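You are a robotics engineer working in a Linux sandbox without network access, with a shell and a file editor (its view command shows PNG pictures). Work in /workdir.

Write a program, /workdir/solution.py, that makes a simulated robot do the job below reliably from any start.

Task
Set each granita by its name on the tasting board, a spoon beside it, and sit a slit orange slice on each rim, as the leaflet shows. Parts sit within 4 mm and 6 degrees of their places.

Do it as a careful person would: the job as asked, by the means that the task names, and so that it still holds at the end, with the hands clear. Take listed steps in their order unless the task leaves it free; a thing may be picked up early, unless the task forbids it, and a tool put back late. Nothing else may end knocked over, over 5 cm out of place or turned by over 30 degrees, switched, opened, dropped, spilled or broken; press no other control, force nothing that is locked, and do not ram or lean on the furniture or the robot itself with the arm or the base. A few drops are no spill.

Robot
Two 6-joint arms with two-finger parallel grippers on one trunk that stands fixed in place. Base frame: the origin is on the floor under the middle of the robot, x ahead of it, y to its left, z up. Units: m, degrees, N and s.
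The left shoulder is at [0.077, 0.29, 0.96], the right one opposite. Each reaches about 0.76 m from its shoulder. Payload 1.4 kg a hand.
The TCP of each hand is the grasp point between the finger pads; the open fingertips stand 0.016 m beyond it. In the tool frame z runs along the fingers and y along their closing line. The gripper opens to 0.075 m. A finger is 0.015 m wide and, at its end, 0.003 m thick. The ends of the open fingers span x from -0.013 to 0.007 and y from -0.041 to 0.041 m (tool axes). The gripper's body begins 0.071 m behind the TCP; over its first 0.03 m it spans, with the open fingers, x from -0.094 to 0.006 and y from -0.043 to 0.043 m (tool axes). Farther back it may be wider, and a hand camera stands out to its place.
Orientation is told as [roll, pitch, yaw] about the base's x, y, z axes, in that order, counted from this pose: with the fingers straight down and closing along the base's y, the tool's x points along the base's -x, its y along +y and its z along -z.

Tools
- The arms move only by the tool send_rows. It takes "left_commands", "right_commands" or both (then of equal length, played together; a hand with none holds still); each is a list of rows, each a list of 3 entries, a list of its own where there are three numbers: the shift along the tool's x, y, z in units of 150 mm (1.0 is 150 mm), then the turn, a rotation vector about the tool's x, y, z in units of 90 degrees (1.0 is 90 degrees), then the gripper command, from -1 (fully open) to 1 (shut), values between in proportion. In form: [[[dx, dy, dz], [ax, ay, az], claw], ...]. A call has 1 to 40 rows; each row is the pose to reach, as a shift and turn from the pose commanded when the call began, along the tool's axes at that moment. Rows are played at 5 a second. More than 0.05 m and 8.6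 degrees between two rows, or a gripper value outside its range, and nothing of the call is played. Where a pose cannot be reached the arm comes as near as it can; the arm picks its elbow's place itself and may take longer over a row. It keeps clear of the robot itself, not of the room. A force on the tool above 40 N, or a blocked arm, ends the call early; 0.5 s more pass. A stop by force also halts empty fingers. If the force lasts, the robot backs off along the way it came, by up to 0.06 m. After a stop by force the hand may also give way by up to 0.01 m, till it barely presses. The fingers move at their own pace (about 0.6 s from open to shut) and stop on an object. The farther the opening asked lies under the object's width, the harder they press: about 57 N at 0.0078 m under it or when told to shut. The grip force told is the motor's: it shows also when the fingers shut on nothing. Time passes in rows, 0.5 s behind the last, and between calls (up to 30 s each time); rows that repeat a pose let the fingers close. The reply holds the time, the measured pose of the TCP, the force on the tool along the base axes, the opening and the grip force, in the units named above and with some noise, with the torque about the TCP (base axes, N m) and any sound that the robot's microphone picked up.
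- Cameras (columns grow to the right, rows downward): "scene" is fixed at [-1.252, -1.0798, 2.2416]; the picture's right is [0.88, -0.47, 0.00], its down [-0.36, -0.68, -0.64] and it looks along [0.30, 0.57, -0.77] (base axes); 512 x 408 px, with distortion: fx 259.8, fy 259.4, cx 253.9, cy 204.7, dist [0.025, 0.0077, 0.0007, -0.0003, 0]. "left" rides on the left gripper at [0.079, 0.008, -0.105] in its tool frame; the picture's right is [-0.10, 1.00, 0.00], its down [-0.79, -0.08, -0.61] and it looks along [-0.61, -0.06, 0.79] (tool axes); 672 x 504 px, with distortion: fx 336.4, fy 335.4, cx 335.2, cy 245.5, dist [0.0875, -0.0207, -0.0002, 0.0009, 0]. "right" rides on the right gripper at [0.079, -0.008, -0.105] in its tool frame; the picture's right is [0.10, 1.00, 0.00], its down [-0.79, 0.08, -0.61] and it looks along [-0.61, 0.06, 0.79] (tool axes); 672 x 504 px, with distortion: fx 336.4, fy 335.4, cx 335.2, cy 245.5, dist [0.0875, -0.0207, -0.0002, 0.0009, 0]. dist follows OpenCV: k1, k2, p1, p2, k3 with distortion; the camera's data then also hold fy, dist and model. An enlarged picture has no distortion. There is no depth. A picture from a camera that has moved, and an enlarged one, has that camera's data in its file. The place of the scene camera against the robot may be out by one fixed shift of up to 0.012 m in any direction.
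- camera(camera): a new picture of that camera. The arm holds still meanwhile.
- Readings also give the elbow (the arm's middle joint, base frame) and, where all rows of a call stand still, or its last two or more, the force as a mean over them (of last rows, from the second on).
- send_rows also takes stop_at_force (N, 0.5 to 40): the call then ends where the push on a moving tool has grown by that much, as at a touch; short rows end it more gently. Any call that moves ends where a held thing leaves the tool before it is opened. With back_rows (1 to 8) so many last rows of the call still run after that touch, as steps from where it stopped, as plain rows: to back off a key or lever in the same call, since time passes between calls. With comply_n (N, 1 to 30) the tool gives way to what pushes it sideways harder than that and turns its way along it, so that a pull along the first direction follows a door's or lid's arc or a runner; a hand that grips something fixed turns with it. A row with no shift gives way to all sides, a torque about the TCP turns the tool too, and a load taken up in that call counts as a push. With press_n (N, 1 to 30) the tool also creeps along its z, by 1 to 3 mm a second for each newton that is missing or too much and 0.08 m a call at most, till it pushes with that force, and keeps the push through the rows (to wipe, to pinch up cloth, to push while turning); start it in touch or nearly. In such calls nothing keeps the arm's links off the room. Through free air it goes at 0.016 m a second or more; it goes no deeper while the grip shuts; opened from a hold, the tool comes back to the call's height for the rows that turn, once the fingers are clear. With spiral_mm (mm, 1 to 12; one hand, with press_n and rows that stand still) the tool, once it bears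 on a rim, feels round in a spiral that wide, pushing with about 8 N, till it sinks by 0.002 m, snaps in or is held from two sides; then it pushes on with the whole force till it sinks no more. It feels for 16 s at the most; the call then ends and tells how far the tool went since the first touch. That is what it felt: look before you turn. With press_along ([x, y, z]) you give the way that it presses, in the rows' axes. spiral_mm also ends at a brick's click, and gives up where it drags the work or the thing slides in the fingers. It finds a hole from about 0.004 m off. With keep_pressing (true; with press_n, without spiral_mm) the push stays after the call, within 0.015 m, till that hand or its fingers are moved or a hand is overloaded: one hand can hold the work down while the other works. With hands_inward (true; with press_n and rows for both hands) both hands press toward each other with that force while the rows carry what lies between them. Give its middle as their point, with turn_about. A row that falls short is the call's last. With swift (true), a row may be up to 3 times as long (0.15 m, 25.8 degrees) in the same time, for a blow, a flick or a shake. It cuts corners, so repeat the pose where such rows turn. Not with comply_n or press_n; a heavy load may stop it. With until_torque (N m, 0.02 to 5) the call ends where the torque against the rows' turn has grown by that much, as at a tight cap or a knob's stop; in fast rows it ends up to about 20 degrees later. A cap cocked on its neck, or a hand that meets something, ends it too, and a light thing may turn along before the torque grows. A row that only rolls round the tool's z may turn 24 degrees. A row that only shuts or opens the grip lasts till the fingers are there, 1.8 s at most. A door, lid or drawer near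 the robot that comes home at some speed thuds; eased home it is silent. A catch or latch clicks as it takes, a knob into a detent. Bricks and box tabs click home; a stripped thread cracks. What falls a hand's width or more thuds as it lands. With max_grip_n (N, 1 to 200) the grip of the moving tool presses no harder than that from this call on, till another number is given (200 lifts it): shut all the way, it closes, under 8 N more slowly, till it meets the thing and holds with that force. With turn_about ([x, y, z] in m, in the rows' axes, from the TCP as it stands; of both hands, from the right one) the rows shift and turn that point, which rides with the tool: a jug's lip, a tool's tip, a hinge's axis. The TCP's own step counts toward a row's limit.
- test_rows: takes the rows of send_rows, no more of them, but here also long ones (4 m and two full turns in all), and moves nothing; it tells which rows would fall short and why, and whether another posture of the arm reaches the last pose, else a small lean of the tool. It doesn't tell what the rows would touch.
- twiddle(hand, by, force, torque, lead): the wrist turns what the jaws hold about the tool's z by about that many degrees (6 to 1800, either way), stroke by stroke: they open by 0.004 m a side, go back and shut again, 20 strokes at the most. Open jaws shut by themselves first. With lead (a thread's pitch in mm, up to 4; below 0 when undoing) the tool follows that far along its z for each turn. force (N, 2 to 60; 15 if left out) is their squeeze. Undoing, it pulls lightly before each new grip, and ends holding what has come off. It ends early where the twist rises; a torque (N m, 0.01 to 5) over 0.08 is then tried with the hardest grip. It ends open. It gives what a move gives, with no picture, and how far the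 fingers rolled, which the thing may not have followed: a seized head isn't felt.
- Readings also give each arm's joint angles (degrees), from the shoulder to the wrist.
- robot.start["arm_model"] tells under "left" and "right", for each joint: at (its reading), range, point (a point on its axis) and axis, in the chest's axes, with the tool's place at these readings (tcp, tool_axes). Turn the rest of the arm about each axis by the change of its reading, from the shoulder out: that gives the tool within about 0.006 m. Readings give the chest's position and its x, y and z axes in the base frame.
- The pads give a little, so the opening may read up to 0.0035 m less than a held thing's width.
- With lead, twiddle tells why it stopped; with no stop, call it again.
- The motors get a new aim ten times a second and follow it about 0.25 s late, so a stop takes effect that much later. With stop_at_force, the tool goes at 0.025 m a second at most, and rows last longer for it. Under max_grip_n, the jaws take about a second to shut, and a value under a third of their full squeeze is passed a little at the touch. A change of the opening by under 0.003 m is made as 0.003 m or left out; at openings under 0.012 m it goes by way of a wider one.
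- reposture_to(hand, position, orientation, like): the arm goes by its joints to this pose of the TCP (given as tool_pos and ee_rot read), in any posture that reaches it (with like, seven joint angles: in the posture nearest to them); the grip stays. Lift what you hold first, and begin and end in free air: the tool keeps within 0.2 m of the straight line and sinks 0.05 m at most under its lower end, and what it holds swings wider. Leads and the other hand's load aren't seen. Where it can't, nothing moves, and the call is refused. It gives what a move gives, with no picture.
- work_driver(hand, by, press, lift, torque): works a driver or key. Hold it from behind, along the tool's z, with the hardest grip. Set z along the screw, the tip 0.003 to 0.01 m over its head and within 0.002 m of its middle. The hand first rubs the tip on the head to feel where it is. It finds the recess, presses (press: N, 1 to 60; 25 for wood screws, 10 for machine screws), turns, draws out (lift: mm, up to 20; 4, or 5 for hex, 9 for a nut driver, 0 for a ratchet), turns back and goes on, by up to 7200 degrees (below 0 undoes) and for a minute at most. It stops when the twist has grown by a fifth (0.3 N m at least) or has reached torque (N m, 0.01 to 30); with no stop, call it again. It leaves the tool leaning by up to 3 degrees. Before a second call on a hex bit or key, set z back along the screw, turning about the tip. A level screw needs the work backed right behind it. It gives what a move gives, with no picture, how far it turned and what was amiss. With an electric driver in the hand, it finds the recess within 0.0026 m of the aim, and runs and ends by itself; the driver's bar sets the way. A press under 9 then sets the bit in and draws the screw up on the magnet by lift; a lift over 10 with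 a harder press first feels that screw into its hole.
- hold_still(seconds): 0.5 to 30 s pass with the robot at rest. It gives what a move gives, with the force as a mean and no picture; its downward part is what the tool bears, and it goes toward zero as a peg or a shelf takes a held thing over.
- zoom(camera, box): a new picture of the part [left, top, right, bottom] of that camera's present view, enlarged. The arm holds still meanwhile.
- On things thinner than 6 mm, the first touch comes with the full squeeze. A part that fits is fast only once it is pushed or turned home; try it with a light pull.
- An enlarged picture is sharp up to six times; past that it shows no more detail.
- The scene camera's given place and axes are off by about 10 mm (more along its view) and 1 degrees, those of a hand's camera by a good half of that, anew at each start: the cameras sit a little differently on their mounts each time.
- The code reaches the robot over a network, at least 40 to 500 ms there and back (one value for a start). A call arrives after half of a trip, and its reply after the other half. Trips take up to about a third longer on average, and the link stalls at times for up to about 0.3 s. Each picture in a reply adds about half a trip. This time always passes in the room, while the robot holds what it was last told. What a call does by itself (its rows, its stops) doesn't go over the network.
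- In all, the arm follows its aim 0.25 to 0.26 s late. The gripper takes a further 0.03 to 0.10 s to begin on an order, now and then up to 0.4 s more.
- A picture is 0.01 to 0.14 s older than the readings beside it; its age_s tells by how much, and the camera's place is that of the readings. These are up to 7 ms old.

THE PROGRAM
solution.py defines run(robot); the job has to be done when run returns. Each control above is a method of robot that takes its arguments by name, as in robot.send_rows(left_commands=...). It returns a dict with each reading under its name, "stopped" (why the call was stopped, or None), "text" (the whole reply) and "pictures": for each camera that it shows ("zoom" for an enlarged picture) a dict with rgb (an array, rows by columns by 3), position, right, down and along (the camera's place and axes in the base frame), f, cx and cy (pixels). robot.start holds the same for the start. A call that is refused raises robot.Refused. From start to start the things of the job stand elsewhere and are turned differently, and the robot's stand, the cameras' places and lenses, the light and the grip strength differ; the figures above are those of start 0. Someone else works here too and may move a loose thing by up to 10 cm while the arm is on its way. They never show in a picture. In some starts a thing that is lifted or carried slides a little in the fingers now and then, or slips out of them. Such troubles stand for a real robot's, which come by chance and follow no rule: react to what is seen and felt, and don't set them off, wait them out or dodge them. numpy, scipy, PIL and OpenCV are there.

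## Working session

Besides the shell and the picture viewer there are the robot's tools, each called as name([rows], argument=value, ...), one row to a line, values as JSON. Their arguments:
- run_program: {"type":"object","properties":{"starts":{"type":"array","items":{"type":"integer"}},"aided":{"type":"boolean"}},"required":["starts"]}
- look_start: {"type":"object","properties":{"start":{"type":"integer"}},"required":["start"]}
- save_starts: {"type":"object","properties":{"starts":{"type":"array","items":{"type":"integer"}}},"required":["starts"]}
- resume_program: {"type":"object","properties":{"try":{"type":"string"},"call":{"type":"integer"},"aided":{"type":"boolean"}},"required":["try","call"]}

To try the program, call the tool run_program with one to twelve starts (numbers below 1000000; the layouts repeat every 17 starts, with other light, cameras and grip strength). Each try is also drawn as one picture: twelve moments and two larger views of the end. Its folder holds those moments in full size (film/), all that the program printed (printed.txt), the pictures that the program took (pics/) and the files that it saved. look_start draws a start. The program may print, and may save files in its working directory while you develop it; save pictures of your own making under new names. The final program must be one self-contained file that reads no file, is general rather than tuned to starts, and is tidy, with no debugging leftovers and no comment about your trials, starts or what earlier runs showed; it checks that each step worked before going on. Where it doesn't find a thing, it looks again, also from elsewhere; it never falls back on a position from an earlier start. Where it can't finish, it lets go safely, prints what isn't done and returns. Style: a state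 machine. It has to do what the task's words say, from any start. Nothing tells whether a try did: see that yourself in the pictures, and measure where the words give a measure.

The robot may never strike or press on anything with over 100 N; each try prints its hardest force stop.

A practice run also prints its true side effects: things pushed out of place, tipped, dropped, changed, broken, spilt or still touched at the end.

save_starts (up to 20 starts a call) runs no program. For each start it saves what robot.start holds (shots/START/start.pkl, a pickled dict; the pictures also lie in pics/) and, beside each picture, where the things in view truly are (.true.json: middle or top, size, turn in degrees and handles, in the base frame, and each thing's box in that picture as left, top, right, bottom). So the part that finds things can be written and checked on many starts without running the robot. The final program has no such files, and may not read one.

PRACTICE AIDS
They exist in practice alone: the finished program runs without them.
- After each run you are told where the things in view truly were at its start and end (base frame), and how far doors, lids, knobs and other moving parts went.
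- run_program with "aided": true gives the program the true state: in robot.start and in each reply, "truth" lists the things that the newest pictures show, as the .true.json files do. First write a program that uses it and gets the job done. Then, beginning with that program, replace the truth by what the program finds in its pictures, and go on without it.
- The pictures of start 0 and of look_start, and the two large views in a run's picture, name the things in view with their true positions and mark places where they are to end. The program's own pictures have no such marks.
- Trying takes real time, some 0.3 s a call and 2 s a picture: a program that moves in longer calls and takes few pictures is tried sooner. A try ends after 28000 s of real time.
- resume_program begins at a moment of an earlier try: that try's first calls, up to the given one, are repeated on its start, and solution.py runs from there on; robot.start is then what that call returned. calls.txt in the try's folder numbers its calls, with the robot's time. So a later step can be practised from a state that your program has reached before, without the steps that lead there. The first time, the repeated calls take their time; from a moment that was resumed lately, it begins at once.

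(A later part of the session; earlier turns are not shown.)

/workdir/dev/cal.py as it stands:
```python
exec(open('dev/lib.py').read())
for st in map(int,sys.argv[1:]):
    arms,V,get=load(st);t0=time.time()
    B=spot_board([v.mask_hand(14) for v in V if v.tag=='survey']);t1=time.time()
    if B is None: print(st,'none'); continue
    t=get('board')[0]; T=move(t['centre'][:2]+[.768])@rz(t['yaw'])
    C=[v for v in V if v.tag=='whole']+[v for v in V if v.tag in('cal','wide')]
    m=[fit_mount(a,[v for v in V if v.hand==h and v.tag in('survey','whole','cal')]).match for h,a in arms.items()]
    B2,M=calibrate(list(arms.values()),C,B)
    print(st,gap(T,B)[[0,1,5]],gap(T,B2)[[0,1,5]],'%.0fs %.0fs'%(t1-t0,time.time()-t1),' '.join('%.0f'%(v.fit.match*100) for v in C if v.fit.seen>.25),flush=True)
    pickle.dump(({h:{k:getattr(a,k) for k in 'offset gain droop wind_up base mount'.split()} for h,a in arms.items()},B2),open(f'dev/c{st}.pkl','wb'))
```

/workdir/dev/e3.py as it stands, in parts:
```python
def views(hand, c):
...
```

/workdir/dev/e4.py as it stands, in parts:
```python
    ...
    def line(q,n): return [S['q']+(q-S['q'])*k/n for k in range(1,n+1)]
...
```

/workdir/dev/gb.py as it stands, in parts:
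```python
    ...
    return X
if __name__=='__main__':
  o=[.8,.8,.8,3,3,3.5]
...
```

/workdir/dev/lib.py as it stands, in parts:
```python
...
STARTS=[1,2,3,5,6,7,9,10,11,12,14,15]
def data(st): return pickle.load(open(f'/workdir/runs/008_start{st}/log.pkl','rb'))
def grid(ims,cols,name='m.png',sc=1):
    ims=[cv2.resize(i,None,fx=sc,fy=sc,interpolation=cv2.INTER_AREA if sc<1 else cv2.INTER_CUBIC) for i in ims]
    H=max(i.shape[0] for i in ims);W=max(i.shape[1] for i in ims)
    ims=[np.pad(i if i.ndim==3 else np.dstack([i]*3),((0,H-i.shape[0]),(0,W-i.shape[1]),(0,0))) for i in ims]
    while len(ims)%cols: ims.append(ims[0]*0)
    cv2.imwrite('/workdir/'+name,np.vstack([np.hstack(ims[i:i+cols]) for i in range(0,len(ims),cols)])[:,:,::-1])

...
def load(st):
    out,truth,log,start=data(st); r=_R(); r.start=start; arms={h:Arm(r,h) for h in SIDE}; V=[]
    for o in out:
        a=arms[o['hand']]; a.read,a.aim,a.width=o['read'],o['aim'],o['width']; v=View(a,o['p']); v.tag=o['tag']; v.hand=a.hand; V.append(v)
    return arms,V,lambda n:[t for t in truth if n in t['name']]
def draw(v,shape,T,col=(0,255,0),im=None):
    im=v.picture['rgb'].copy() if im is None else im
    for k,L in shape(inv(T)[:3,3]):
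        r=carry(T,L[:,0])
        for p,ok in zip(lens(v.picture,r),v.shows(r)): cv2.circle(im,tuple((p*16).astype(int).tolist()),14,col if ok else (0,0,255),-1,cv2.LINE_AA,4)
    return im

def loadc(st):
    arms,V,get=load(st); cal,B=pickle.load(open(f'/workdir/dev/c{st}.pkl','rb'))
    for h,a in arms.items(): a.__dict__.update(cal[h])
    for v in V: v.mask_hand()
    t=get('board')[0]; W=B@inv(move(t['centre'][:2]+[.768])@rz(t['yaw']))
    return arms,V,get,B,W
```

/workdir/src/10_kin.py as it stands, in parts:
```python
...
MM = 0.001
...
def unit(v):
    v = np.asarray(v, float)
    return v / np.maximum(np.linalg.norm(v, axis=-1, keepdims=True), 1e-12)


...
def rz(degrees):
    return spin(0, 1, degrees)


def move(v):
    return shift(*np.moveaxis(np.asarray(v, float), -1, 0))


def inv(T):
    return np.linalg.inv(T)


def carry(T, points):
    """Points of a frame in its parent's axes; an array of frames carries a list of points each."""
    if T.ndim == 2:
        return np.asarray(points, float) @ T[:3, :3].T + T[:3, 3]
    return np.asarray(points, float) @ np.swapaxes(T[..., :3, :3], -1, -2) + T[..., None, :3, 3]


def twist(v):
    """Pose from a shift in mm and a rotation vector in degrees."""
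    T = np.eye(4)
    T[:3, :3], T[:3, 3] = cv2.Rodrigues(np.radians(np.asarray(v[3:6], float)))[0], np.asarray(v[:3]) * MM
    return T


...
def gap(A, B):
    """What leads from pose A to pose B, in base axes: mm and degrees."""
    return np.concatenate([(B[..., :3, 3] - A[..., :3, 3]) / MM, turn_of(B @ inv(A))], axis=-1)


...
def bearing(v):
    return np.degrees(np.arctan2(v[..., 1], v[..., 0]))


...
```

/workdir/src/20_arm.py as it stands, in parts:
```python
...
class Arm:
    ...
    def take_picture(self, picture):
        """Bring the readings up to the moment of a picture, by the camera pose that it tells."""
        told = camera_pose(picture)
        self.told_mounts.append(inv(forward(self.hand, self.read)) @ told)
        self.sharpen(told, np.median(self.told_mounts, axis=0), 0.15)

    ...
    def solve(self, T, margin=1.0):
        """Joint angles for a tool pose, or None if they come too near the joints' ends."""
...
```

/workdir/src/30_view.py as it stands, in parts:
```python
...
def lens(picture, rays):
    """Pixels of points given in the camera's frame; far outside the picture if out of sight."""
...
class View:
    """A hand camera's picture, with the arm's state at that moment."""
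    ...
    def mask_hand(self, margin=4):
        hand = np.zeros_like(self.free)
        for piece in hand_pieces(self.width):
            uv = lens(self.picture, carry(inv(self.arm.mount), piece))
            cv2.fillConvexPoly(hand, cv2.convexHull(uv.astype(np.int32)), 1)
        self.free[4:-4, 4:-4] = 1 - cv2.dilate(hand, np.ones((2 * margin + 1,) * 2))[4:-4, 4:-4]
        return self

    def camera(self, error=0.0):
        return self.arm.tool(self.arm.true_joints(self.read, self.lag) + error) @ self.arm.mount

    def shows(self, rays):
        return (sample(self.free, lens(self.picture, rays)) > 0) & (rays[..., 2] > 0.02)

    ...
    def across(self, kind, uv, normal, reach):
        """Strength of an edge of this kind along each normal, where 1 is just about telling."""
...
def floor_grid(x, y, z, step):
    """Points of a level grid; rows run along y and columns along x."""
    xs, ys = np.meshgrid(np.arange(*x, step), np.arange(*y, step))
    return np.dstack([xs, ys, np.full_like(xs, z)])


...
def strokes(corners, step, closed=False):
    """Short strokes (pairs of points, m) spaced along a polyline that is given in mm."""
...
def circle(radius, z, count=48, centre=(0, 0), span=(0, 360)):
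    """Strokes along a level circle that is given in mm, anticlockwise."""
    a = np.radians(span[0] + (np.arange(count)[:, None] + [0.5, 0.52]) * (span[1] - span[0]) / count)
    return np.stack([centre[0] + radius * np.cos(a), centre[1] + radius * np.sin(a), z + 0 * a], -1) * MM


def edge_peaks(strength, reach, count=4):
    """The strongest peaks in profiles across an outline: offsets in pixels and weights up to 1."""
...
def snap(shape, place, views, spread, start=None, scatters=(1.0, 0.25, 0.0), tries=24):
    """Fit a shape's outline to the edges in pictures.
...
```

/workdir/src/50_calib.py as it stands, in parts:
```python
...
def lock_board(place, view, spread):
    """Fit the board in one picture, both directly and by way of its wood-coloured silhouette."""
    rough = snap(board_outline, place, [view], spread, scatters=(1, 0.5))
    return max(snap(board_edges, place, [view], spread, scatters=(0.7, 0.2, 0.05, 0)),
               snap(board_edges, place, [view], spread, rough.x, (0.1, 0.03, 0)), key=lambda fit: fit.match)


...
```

View /workdir/m.png

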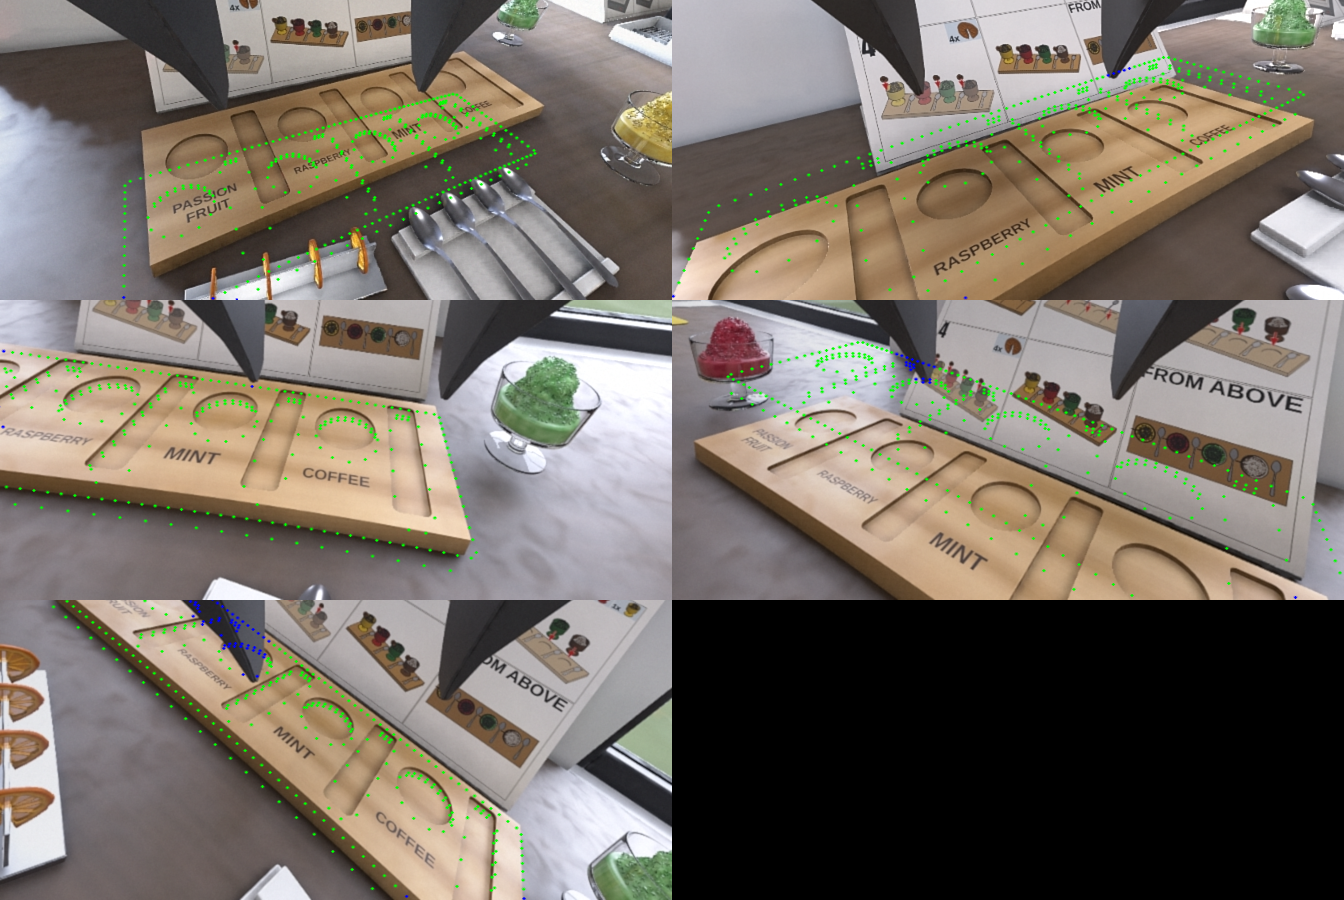

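```bash
cd /workdir && cat > t.py <<'E'
exec(open('dev/lib.py').read())
for st in STARTS:
    arms,V,get,B,W=loadc(st); ages=[]
    for i,v in enumerate(V):
        if v.tag in('whole','cal','wide','finger'):
            ages.append(v.picture['age_s'])
            f0=snap(board_edges,lambda x,v:inv(v.camera(x))@B,[v],JITTER)
            if f0.match<.62 and f0.seen>.25:
                d=V[i-1].read-v.read
                f=lock_board(lambda x,v:inv(v.camera(x))@B,v,np.c_[np.eye(6)*1,d*.2])
                print(st,i,v.tag,v.hand[0],v.picture['age_s'],'%.2f %.2f'%(f0.match,f.match),f.x,d.round(0))
    print(st,'ages',min(ages),max(ages))
E
python3 t.py; sed -n 1,14p runs/008_start14/calls.txt | cut -c1-150
```

```text
1 ages 0.103 0.134
2 6 cal l 0.039 0.20 0.90 [ 0.08 -0.01 -2.1   0.03 -0.1  -0.03] [  9.  23. -49.  40.  -2.   2.]
2 ages 0.02 0.054
3 ages 0.106 0.135
5 ages 0.015 0.046
6 ages 0.09 0.119
7 ages 0.02 0.046
9 ages 0.084 0.119
10 28 cal r 0.046 0.34 0.69 [ 0.3  -1.79  3.06  0.06 -0.18 -0.9 ] [  6.  -7.  21. -13.  -1. 126.]
10 29 cal r 0.043 0.19 0.26 [-0.53  3.37 -6.7   7.01 -0.54 -4.16] [ -4.  13. -36.  34. -10. -20.]
10 31 cal r 0.054 0.37 0.88 [-0.03 -0.23  0.71  0.2   0.06  0.02] [ -5. -24.  51. -37.  -5. -29.]
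10 ages 0.022 0.054
11 ages 0.015 0.044
12 ages 0.021 0.053
14 2 whole l 0.035 0.19 0.87 [0.02 1.03 3.54 1.04 0.03 0.12] [ -1. -33.  37.   5.   4. -15.]
14 ages 0.016 0.047
15 ages 0.018 0.051
1 1.5 s reposture_to
2 2.9 s reposture_to
3 5.0 s send_rows
4 5.1 s camera
5 8.4 s send_rows
6 8.6 s camera
7 11.1 s send_rows
8 11.3 s camera
9 14.8 s send_rows
10 17.5 s send_rows
11 17.6 s camera
12 20.8 s send_rows
13 24.0 s send_rows
14 27.4 s send_rows
```

```bash
cd /workdir && cat > solution.py <<'E'
import pickle
def run(robot):
    out=[]
    print(robot.start['time'],robot.start['left_joint angles'],robot.start['text'][:300])
    for k in range(4):
        r=robot.camera(camera='left'); p=r['pictures']['left']; out.append(p); print(r.get('time'),p['position'],p['along'],p['age_s'])
    r=robot.hold_still(seconds=.5); print(r['time'],r['left_joint angles'])
    out.append(robot.camera(camera='left')['pictures']['left'])
    pickle.dump(out,open('log.pkl','wb'))
E
cat runs/008_start14/pics/008_left.json | tr -d ' \n' | cut -c1-400
```

```text
cat: runs/008_start14/pics/008_left.json: No such file or directory
```

resume_program(try="008_start14", call=7, aided=true)

```text
start 14: the program ran to its end; ended at 13 s after 6 calls; force stops 0; side effects: none; picture: runs/009_start14/film.png
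truly, at the start (base frame, m): tasting board middle [0.64, -0.145, 0.759], turned -87.0 degrees; tasting spoon middle [0.454, -0.121, 0.768], turned -178.0 degrees; passion fruit granita middle [0.477, -0.418, 0.803], turned -81.0 degrees; slit orange slice middle [0.508, 0.056, 0.781], turned 83.0 degrees; tasting spoon middle [0.455, -0.161, 0.768], turned -178.0 degrees; raspberry granita middle [0.689, 0.309, 0.803], turned -9.0 degrees; slit orange slice middle [0.503, 0.02, 0.781], turned 83.0 degrees; tasting spoon middle [0.457, -0.201, 0.768], turned -178.0 degrees; mint granita middle [0.756, -0.535, 0.803], turned -167.0 degrees; slit orange slice middle [0.499, -0.016, 0.781], turned 83.0 degrees; tasting spoon middle [0.459, -0.241, 0.768], turned -178.0 degrees; coffee granita middle [0.491, 0.21, 0.803], turned 98.0 degrees; slit orange slice middle [0.494, -0.051, 0.781], turned 83.0 degrees; spoon rest middle [0.456, -0.181, 0.757], turned -88.0 degrees; garnish rail middle [0.501, 0.004, 0.767], turned -97.0 degrees
truly, at the end (base frame, m): tasting board middle [0.64, -0.145, 0.759], turned -87.0 degrees; tasting spoon middle [0.454, -0.121, 0.768], turned -178.0 degrees; passion fruit granita middle [0.477, -0.418, 0.803], turned -81.0 degrees; tasting spoon middle [0.455, -0.161, 0.768], turned -178.0 degrees; raspberry granita middle [0.689, 0.309, 0.803], turned -9.0 degrees; tasting spoon middle [0.457, -0.201, 0.768], turned -178.0 degrees; mint granita middle [0.756, -0.535, 0.803], turned -167.0 degrees; slit orange slice middle [0.499, -0.016, 0.781], turned 83.0 degrees; tasting spoon middle [0.459, -0.241, 0.768], turned -178.0 degrees; coffee granita middle [0.491, 0.21, 0.803], turned 98.0 degrees; slit orange slice middle [0.494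, -0.051, 0.781], turned 83.0 degrees; garnish rail middle [0.501, 0.004, 0.767], turned -97.0 degrees; spoon rest middle [0.456, -0.181, 0.757], turned -88.0 degrees; leaflet middle [0.841, -0.12, 0.883], turned -90.0 degrees
11.1 [34.0, 47.6, 0.0, 27.9, 73.2, 86.5, 16.4] time: 11.1
left_tool_pos: [0.4831, -0.0123, 1.031]
left_ee_rot: [-13.0, -28.9, -15.1]
left_contact_force: [-7.9, 5.4, -4.0]
left_torque: [0.05, -0.15, -0.01]
left_gripper_width: 0.075
left_finger_force: 0.0
left_joint angles: [34.0, 47.6, 0.0, 27.9, 73.2, 86.5, 16.4]
left_elbow: [0.238, 0.1798, 1.13
None [0.377  0.0495 1.0806] [ 0.8037 -0.4598 -0.3777] 0.035
None [0.3767 0.0496 1.081 ] [ 0.8034 -0.4596 -0.3786] 0.018
None [0.3767 0.0495 1.0808] [ 0.8028 -0.4591 -0.3804] 0.028
None [0.3767 0.0495 1.0808] [ 0.8029 -0.4592 -0.3802] 0.044
13.2 [34.0, 47.7, 0.0, 27.4, 73.9, 86.4, 16.5]
```

```bash
cd /workdir && cat > t.py <<'E'
exec(open('dev/lib.py').read())
arms,V,get,B,W=loadc(14); a=arms['left']; o=data(14)[0][2]; a.read,a.aim=o['read'],o['aim']
for p in pickle.load(open('runs/009_start14/log.pkl','rb')):
    a.take_picture(p); v=View(a,p).mask_hand()
    f=lock_board(lambda x,v:inv(v.camera(x))@B,v,[1,2,4,3,1,1]); print(a.read,f.x,f.match)
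E
python3 t.py
```

```text
[-33.98  47.61  28.09  73.57  -3.53  16.44] [0.   0.32 4.97 0.14 0.05 0.1 ] 0.875178243595528
[-33.97  47.58  28.08  73.6   -3.53  16.46] [ 0.   -0.32  4.68 -0.35  0.05  0.11] 0.8691283796261469
[-33.97  47.61  28.07  73.65  -3.54  16.47] [ 0.   -0.83  4.54 -0.86  0.06  0.1 ] 0.8669879931806924
[-33.97  47.62  28.05  73.66  -3.55  16.47] [ 0.01 -1.4   4.33 -1.39  0.07  0.09] 0.8659745587988532
[-33.95  47.51  27.86  73.55  -3.55  16.49] [-0.01 -2.18  4.19 -2.13  0.09  0.09] 0.8650646941928699
```

```bash
cd /workdir && cat runs/009_start14/calls.txt | tail -7; cat > solution.py <<'E'
import pickle
def run(robot):
    out=[]
    out.append(robot.zoom(camera='scene',box=[320,80,440,176])['pictures']['zoom'])
    out.append(robot.camera(camera='left')['pictures']['left'])
    for k in range(8):
        r=robot.hold_still(seconds=.5); print(r['time'],r['left_joint angles'],r['left_contact_force'])
        out.append(robot.camera(camera='left')['pictures']['left'])
    out.append(robot.zoom(camera='scene',box=[320,80,440,176])['pictures']['zoom'])
    pickle.dump(out,open('log.pkl','wb'))
E
python3 -c "
import pickle
s=pickle.load(open('shots/14/start.pkl','rb'))['arm_model']['left']
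print(s)" | cut -c1-1200
```

```text
7 11.1 s send_rows
8 11.3 s camera
9 11.5 s camera
10 11.7 s camera
11 12.0 s camera
12 13.2 s hold_still
13 13.3 s camera
{'at': [31.89, 17.29, 0.0, 87.35, 74.48, 89.6, 31.59], 'range': [[-148.0, 173.0], [-88.0, 118.0], [0.0, 0.0], [2.0, 175.0], [-88.0, 88.0], [2.0, 178.0], [-118.0, 118.0]], 'point': [[0.06, 0.3, -0.0409], [0.077, 0.2894, 0.0], [0.077, 0.2894, 0.0], [0.1436, 0.248, 0.2521], [0.3577, 0.1147, 0.2482], [0.3922, 0.0933, 0.1748], [0.359, 0.1137, 0.1389]], 'axis': [[0.0, 0.0, -1.0], [0.5283, 0.8491, 0.0], [0.0, 0.0, 0.0], [0.5283, 0.8491, 0.0], [0.5283, 0.8491, 0.0], [0.849, -0.5282, 0.0153], [-0.0093, 0.0141, 0.9999]], 'slides': [False, False, False, False, False, False, False], 'tcp': [0.3162, 0.112, 0.0075], 'tool_axes': [[-0.9999, 0.0053, -0.0093], [0.0054, 0.9999, -0.014], [0.0093, -0.0141, -0.9999]]}
```

resume_program(try="008_start14", call=7, aided=true)

```text
start 14: the program ran to its end; ended at 23 s after 19 calls; force stops 0; side effects: none; picture: runs/010_start14/film.png
truly, at the start (base frame, m): tasting board middle [0.64, -0.145, 0.759], turned -87.0 degrees; tasting spoon middle [0.454, -0.121, 0.768], turned -178.0 degrees; passion fruit granita middle [0.477, -0.418, 0.803], turned -81.0 degrees; slit orange slice middle [0.508, 0.056, 0.781], turned 83.0 degrees; tasting spoon middle [0.455, -0.161, 0.768], turned -178.0 degrees; raspberry granita middle [0.689, 0.309, 0.803], turned -9.0 degrees; slit orange slice middle [0.503, 0.02, 0.781], turned 83.0 degrees; tasting spoon middle [0.457, -0.201, 0.768], turned -178.0 degrees; mint granita middle [0.756, -0.535, 0.803], turned -167.0 degrees; slit orange slice middle [0.499, -0.016, 0.781], turned 83.0 degrees; tasting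 spoon middle [0.459, -0.241, 0.768], turned -178.0 degrees; coffee granita middle [0.491, 0.21, 0.803], turned 98.0 degrees; slit orange slice middle [0.494, -0.051, 0.781], turned 83.0 degrees; spoon rest middle [0.456, -0.181, 0.757], turned -88.0 degrees; garnish rail middle [0.501, 0.004, 0.767], turned -97.0 degrees
truly, at the end (base frame, m): tasting board middle [0.64, -0.145, 0.759], turned -87.0 degrees; tasting spoon middle [0.454, -0.121, 0.768], turned -178.0 degrees; passion fruit granita middle [0.477, -0.418, 0.803], turned -81.0 degrees; tasting spoon middle [0.455, -0.161, 0.768], turned -178.0 degrees; raspberry granita middle [0.689, 0.309, 0.803], turned -9.0 degrees; tasting spoon middle [0.457, -0.201, 0.768], turned -178.0 degrees; mint granita middle [0.756, -0.535, 0.803], turned -167.0 degrees; slit orange slice middle [0.499, -0.016, 0.781], turned 83.0 degrees; tasting spoon middle [0.459, -0.241, 0.768], turned -178.0 degrees; coffee granita middle [0.491, 0.21, 0.803], turned 98.0 degrees; slit orange slice middle [0.494, -0.051, 0.781], turned 83.0 degrees; garnish rail middle [0.501, 0.004, 0.767], turned -97.0 degrees; spoon rest middle [0.456, -0.181, 0.757], turned -88.0 degrees; leaflet middle [0.841, -0.12, 0.883], turned -90.0 degrees
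12.7 [34.0, 47.7, 0.0, 27.4, 73.9, 86.4, 16.5] [-7.2, 4.6, -3.9]
14.1 [33.9, 47.8, 0.0, 27.3, 73.9, 86.4, 16.5] [-7.0, 4.2, -3.6]
15.5 [33.9, 47.8, 0.0, 27.3, 73.9, 86.4, 16.5] [-6.7, 4.5, -3.1]
16.9 [33.9, 47.8, 0.0, 27.3, 73.9, 86.4, 16.5] [-6.8, 4.1, -3.7]
18.2 [33.9, 47.8, 0.0, 27.2, 73.9, 86.4, 16.5] [-7.0, 4.5, -3.5]
19.6 [33.9, 47.8, 0.0, 27.2, 73.9, 86.4, 16.5] [-6.4, 4.0, -2.3]
21.0 [33.9, 47.8, 0.0, 27.2, 73.9, 86.4, 16.5] [-6.7, 4.0, -4.1]
22.3 [33.9, 47.8, 0.0, 27.2, 73.9, 86.4, 16.5] [-6.0, 4.2, -3.8]
```

```bash
cd /workdir && cat > t.py <<'E'
exec(open('dev/lib.py').read())
arms,V,get,B,W=loadc(14); a=arms['left']; o=data(14)[0][2]; a.read,a.aim=o['read'],o['aim']
P=pickle.load(open('runs/010_start14/log.pkl','rb'))
for p in P[1:-1]:
    a.take_picture(p); v=View(a,p).mask_hand()
    f=lock_board(lambda x,v:inv(v.camera()@twist(x))@B,v,[20,20,20,3,3,3]); print(a.read,gap(v.camera(),v.camera()@twist(f.x)),round(f.match,2),p['age_s'])
grid([P[0]['rgb'],P[-1]['rgb']],2,sc=.8)
E
python3 t.py
```

```text
[-33.98  47.59  28.09  73.6   -3.53  16.46] [ -4.25   2.87 -13.92   2.24   3.4    0.12] 0.87 0.031
[-33.96  47.51  27.99  73.54  -3.54  16.46] [-2.58  1.77 -1.47 -0.18 -0.39  0.1 ] 0.87 0.034
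[-33.96  47.51  27.98  73.53  -3.55  16.47] [-2.62  1.8  -1.59 -0.19 -0.4   0.11] 0.87 0.047
[-33.96  47.51  27.97  73.53  -3.55  16.47] [-2.61  1.83 -1.5  -0.19 -0.4   0.11] 0.87 0.039
[-33.94  47.51  27.98  73.53  -3.55  16.47] [-2.59  1.78 -1.51 -0.2  -0.41  0.12] 0.87 0.019
[-33.93  47.51  27.96  73.52  -3.56  16.47] [-2.64  1.82 -1.63 -0.19 -0.4   0.11] 0.87 0.021
[-33.93  47.52  27.94  73.52  -3.56  16.48] [-2.64  1.77 -1.55 -0.18 -0.39  0.11] 0.87 0.024
[-33.92  47.53  27.92  73.52  -3.56  16.48] [-2.65  1.87 -1.59 -0.19 -0.38  0.1 ] 0.87 0.046
[-33.92  47.54  27.92  73.52  -3.57  16.49] [-2.58  1.9  -1.59 -0.19 -0.39  0.11] 0.87 0.026
```

View /workdir/m.png

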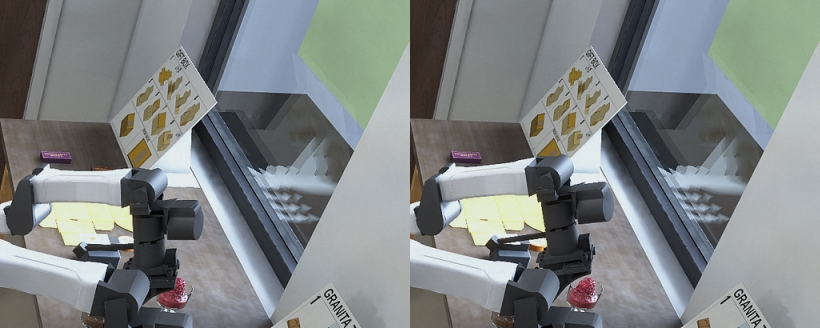

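```bash
cd /workdir
cat > t.py <<'E'
exec(open('dev/lib.py').read())
ims=[]
for st,tag,k in ((12,'spoon rest',0),(12,'spoon rest',1),(12,'garnish rail',0),(7,'garnish rail',2)):
    arms,V,get,B,W=loadc(st)
    ims.append([v for v in V if v.tag==tag][k].picture['rgb'][::-1,::-1])
grid(ims,2)
E
python3 t.py
```

```text
(no output)
```

View /workdir/m.png

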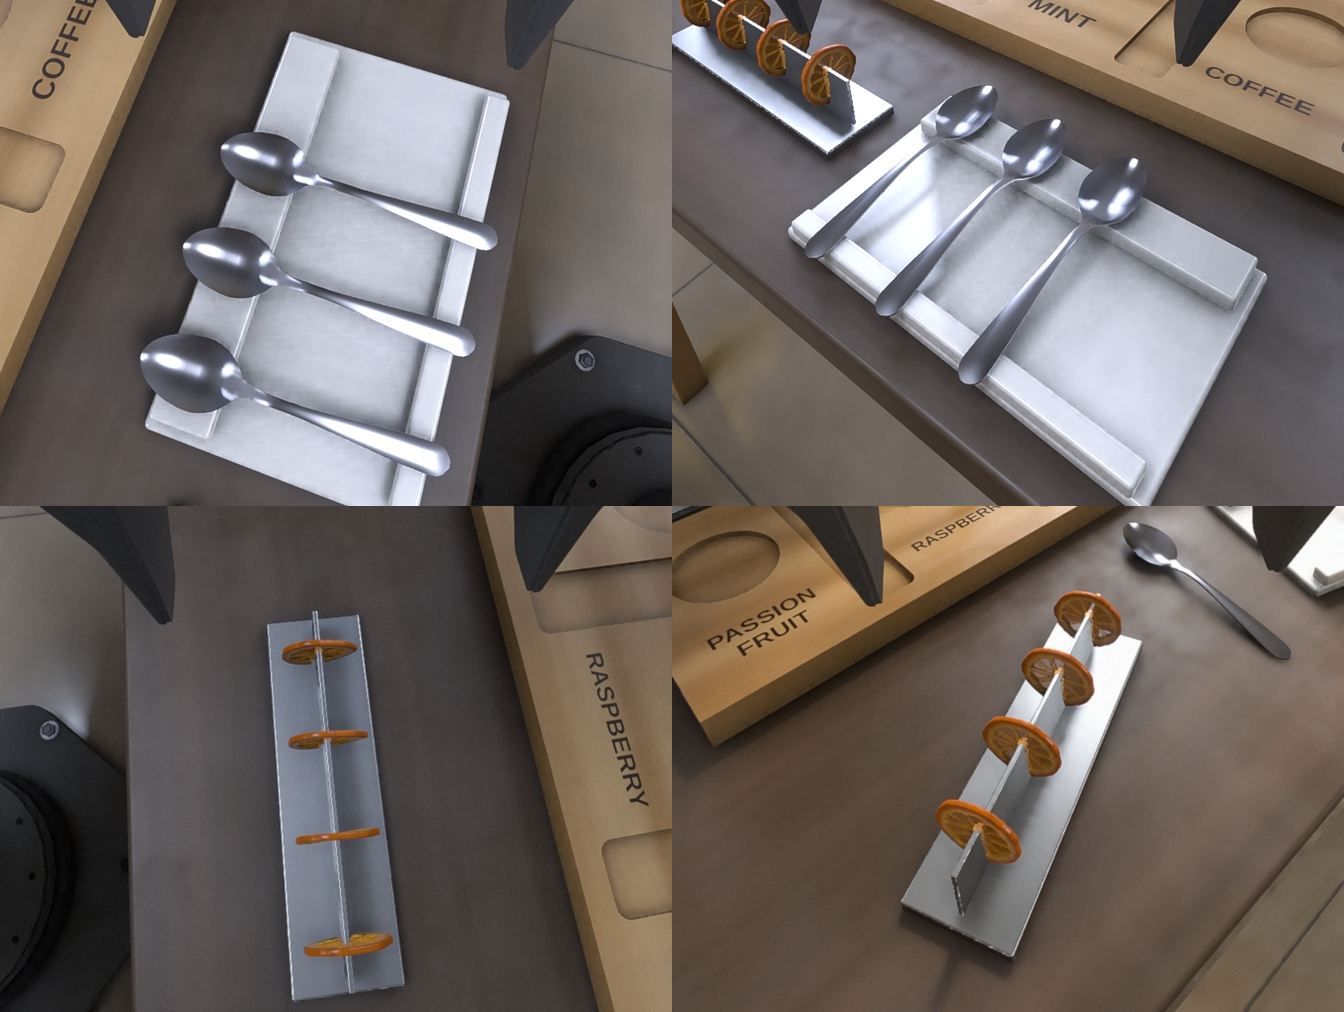

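```bash
cd /workdir && cat >> src/40_shapes.py <<'E'


# The spoon lies on z = 0 with its bowl toward +x: place, half width and height of its edge.
SPOON = np.array([(-59, 0, 1.5), (-57.5, 3, 1.5), (-53, 5.2, 2), (-45, 5.2, 3), (-30, 4.2, 5), (-15, 3, 7), (0, 2.1, 9),
                  (10, 1.9, 9), (17, 2.5, 7), (21, 5.5, 6), (25, 9.5, 6), (31, 12, 6), (38, 12.4, 6), (46, 10.7, 6),
                  (53, 7.3, 6), (57.5, 3.3, 6), (59, 0, 6)])


def spoon_edges(eye):
    return [("edge", strokes(np.vstack([SPOON * [1, -1, 1], SPOON[-2::-1]]), 2.5))]
E
cat > src/60_locate.py <<'E'


# ---------------------------------------------------------------- locating things

def locate(shape, guess, views, spread, wobble=0.15, **search):
    """Refine a thing's pose from several pictures; spread is in its own axes, in mm and degrees."""
    eyes = {view: (k, inv(view.camera())) for k, view in enumerate(views)}

    def place(x, view):
        k, eye = eyes[view]
        return twist([0, 0, 0, x[6 + 2 * k], x[7 + 2 * k], 0]) @ eye @ guess @ twist(x)

    fit = snap(shape, place, views, np.r_[spread, np.full(2 * len(views), wobble if views[1:] else 1e-3)], **search)
    return guess @ twist(fit.x), fit
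E
cat > dev/geo2.py <<'E'
exec(open('dev/lib.py').read())
def refine(model,g,prior,inst,kind,spread,its=5,reach=5):
    g0=g.copy()
    for it in range(its):
        A=np.diag(1/prior**2);b=-(g-g0)/prior**2;N=len(g);ms=[]
        for s in inst:
            s[1],f=locate(lambda e:[(kind,model(g,e))],s[1],s[0],spread);ms.append(f.match);Js=[];os_=[];ws=[]
            if f.match<.55: continue
            for k,v in enumerate(s[0]):
                T=twist([0,0,0,*f.x[6+2*k:8+2*k],0])@inv(v.camera())@s[1];eye=inv(T)[:3,3];L=model(g,eye);use=v.shows(carry(T,L[:,0]))
                if use.sum()<10: continue
                uv=lens(v.picture,carry(T,L[use]));n=unit(uv[:,1]-uv[:,0])[:,::-1]*[-1,1]
                o,w=edge_peaks(v.across(kind,uv[:,0],n,reach+1),np.full(len(n),reach),3);w=w/(1+o*o/(6 if it<2 else 2))**2;k2=w.argmax(1);o=o[np.arange(len(o)),k2];w=w.max(1)
                P=[carry(T,model(g+.01*e,eye)[use,0]) for e in np.eye(N)]+[carry(T@twist(.01*e*spread),L[use,0]) for e in np.eye(6)]+[carry(twist(.0015*np.eye(6)[3+j%2]*(j//2==k))@T,L[use,0]) for j in range(2*len(s[0]))]
                Js.append(np.array([np.sum((lens(v.picture,p)-uv[:,0])*n,1)/.01 for p in P]).T);os_.append(o);ws.append(w)
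            if not Js: continue
            J,o,w=np.vstack(Js),np.hstack(os_),np.hstack(ws)
            H=J.T@(J*w[:,None]);c=J.T@(w*o);K=np.linalg.inv(H[N:,N:]+np.eye(len(H)-N));c[N+6:]-=f.x[6:]/.15
            A+=H[:N,:N]-H[:N,N:]@K@H[N:,:N];b+=c[:N]-H[:N,N:]@K@c[N:]
        g=g+np.linalg.solve(A,b);print(it,np.percentile(ms,[0,10,50,90]))
    return g
if __name__=='__main__':
    inst=[]
    for st in STARTS:
        arms,V,get,B,W=loadc(st);vs=[v for v in V if v.tag=='spoon rest']
        inst+=[[vs,W@move(t['centre'][:2]+[.764])@rz(t['yaw']+180)] for t in get('tasting spoon') if t['centre'][2]==.768 and t['tilt']<3][:2]
    for s in inst: s[1],f=locate(spoon_edges,s[1],s[0],[4,4,.1,.1,.1,2])
    def model(g,e):
        S=SPOON.copy();S[:,2]=g[:17];S[1:-1,1]=g[18:33];S[[0,-1],0]=g[[17,33]];t=((np.arange(3)[:,None]+[.5,.52])/3)[None,...,None]
        L=(S[:-1,None,None]*(1-t)+S[1:,None,None]*t).reshape(-1,2,3)*MM;model.S=S;return np.vstack([L,L*[1,-1,1]])
    g=refine(model,np.r_[SPOON[:,2],-59,SPOON[1:-1,1],59],np.r_[np.full(17,3.),.2,np.full(15,2),.2],inst,'edge',np.array([2,2,.5,1,.3,1]))
    model(g,0);print([tuple(map(float,r)) for r in model.S.round(1)])
E
time python3 dev/geo2.py
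```

```text
0 [0.   0.53 0.57 0.6 ]
1 [0.   0.66 0.68 0.72]
2 [0.   0.75 0.78 0.81]
3 [0.   0.76 0.8  0.83]
4 [0.   0.76 0.81 0.84]
[(-59.4, 0.0, 1.4), (-57.5, 3.8, 1.9), (-53.0, 5.2, 2.0), (-45.0, 4.9, 3.1), (-30.0, 3.8, 4.7), (-15.0, 2.6, 6.1), (0.0, 1.8, 7.2), (10.0, 1.8, 7.3), (17.0, 1.9, 5.6), (21.0, 3.6, 4.1), (25.0, 8.4, 4.3), (31.0, 11.7, 5.3), (38.0, 12.3, 6.8), (46.0, 11.0, 7.2), (53.0, 8.1, 7.2), (57.5, 4.0, 6.8), (58.8, 0.0, 7.6)]
real	0m6.475s
user	0m5.554s
sys	0m0.671s
```

```bash
cd /workdir && python3 - <<'E'
s=open('src/40_shapes.py').read()
a=s.index('SPOON = ');b=s.index('def spoon_edges')
s=s[:a]+'''SPOON = np.array([(-59.3, 0, 1.5), (-57.5, 3.8, 1.9), (-53, 5.2, 2), (-45, 4.9, 3.1), (-30, 3.8, 4.7), (-15, 2.6, 6.1),
                  (0, 1.8, 7.2), (10, 1.8, 7.3), (17, 1.9, 5.6), (21, 3.6, 4.1), (25, 8.4, 4.3), (31, 11.7, 5.3),
                  (38, 12.3, 6.7), (46, 11, 7.2), (53, 8.1, 7.2), (57.5, 4, 7.2), (58.9, 0, 7.4)])


'''+s[b:]+'''

RIM_RADIUS, RIM_HEIGHT = 37, 89.5


def glass_edges(eye, g=None):
    """The rim, the bowl's two sides and the near half of its lower edge, which all show as dark lines."""
    towards, far = bearing(eye), np.hypot(*eye[:2]) / MM
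    half = np.degrees(np.arccos(min(1, (33 + 0.055 * eye[2] / MM) / far)))
    lines = [circle(g[0], g[1], 64), circle(g[2], g[3], 16, span=(towards - 0.9 * half, towards + 0.9 * half))]
    for side in (towards - half, towards + half):
        lines.append(carry(rz(side), strokes([(g[4], 0, 44), (g[5], 0, 84)], 7)))
    return [("line", np.vstack(lines if half > 30 else lines[:1]))]
'''
open('src/40_shapes.py','w').write(s)
E
cat > t.py <<'E'
exec(open('dev/geo2.py').read().split("if __name__")[0])
inst=[];g=np.array([37,89.5,34.5,39,35,37.3])
for st in STARTS:
    arms,V,get,B,W=loadc(st)
    for t in get('granita'):
        T=W@move(t['centre'][:2]+[.75]); vs=[v for v in V if v.tag=='glass' and v.at(carry(T,circle(40,89)[:,0]))[1].all()][:1]
        if not vs: continue
        vs+=[v for v in V if v.tag in('cal','whole') and v.hand==vs[0].hand and v.at(carry(T,circle(40,89)[:,0]))[1].mean()>.8][:2]
        inst.append([vs,locate(lambda e:glass_edges(e,g),T,vs,[5,5,.1,.1,.1,.1])[0]])
g=refine(lambda g,e:glass_edges(e,g)[0][1],g,np.full(6,2.),inst,'line',np.array([2,2,.6,.2,.2,.01]),its=3);print(g)
ims=[]
for vs,T in inst[::4][:12]:
    v=vs[0];T,f=locate(lambda e:glass_edges(e,g),T,[v],[2,2,.6,.2,.2,.01]);c=inv(v.camera())@T
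    im=draw(v,lambda e:glass_edges(e,g)+[('',circle(28,1,24))],c);u=lens(v.picture,carry(c,[0,0,.055]))
    ims.append(cv2.getRectSubPix(im,(340,360),tuple(map(float,u)))[::-1,::-1])
grid(ims,4)
E
python3 t.py
```

```text
0 [0.21 0.37 0.46 0.54]
1 [0.21 0.38 0.48 0.56]
2 [0.21 0.39 0.5  0.59]
[36.96 89.55 34.24 38.48 33.72 36.24]
```

View /workdir/m.png

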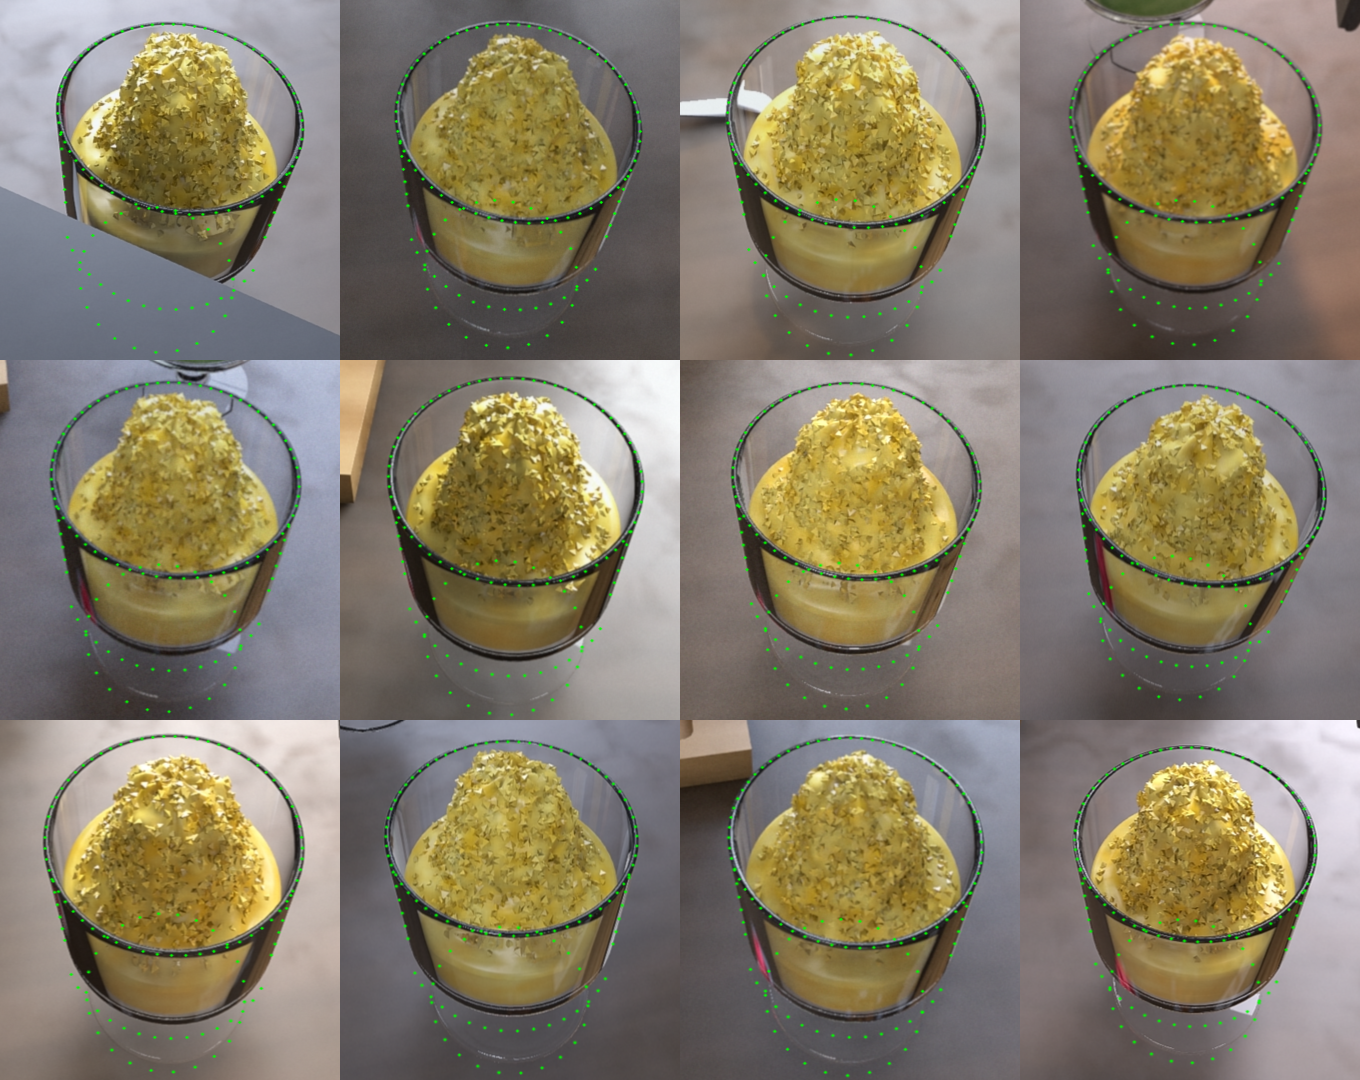

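```bash
cd /workdir && cat > t.py <<'E'
exec(open('dev/lib.py').read())
rim=lambda e:[('line',circle(37,89.5,64))]
ims=[]
for st in STARTS:
    arms,V,get,B,W=loadc(st)
    for t in get('granita'):
        T=W@move(t['centre'][:2]+[.75]); vs=[v for v in V if v.tag=='glass' and v.at(carry(T,circle(40,89)[:,0]))[1].all()][:1]
        if not vs: continue
        low=[v for v in V if v.tag in('cal','wide') and v.hand==vs[0].hand and v.at(carry(T,np.vstack([circle(40,89),circle(30,0)])[:,0]))[1].mean()>.95 and np.linalg.norm((inv(T)@v.camera())[:3,3])<.36 and v.camera()[2,3]<.95]
        if low:
            v=low[0];T,f=locate(rim,T,vs+[v],[5,5,2,.1,.1,.1]); eye=(inv(T)@v.camera())[:3,3]; print(st,f.x[:3],round(f.match,2),eye)
            G=floor_grid((-.045,.045),(-.02,.115),0,.00025)[::-1][...,[2,0,1]]
            im=v.at(carry(T@rz(bearing(eye)),G),v.picture['rgb'])[0]
            for z in range(0,111,10): cv2.line(im,(0,459-z*4),(14,459-z*4),(0,255,0)); cv2.putText(im,str(z),(0,457-z*4),0,.35,(255,255,0))
            for x in range(-40,41,10): cv2.line(im,(180+x*4,450),(180+x*4,470),(0,255,0));cv2.line(im,(180+x*4,275),(180+x*4,283),(0,255,0))
            ims.append(im)
grid(ims[:4],4)
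E
python3 t.py
```

```text
Traceback (most recent call last):
  File "/workdir/t.py", line 17, in <module>
    grid(ims[:4],4)
    ~~~~^^^^^^^^^^^
  File "<string>", line 9, in grid
ValueError: max() iterable argument is empty
```

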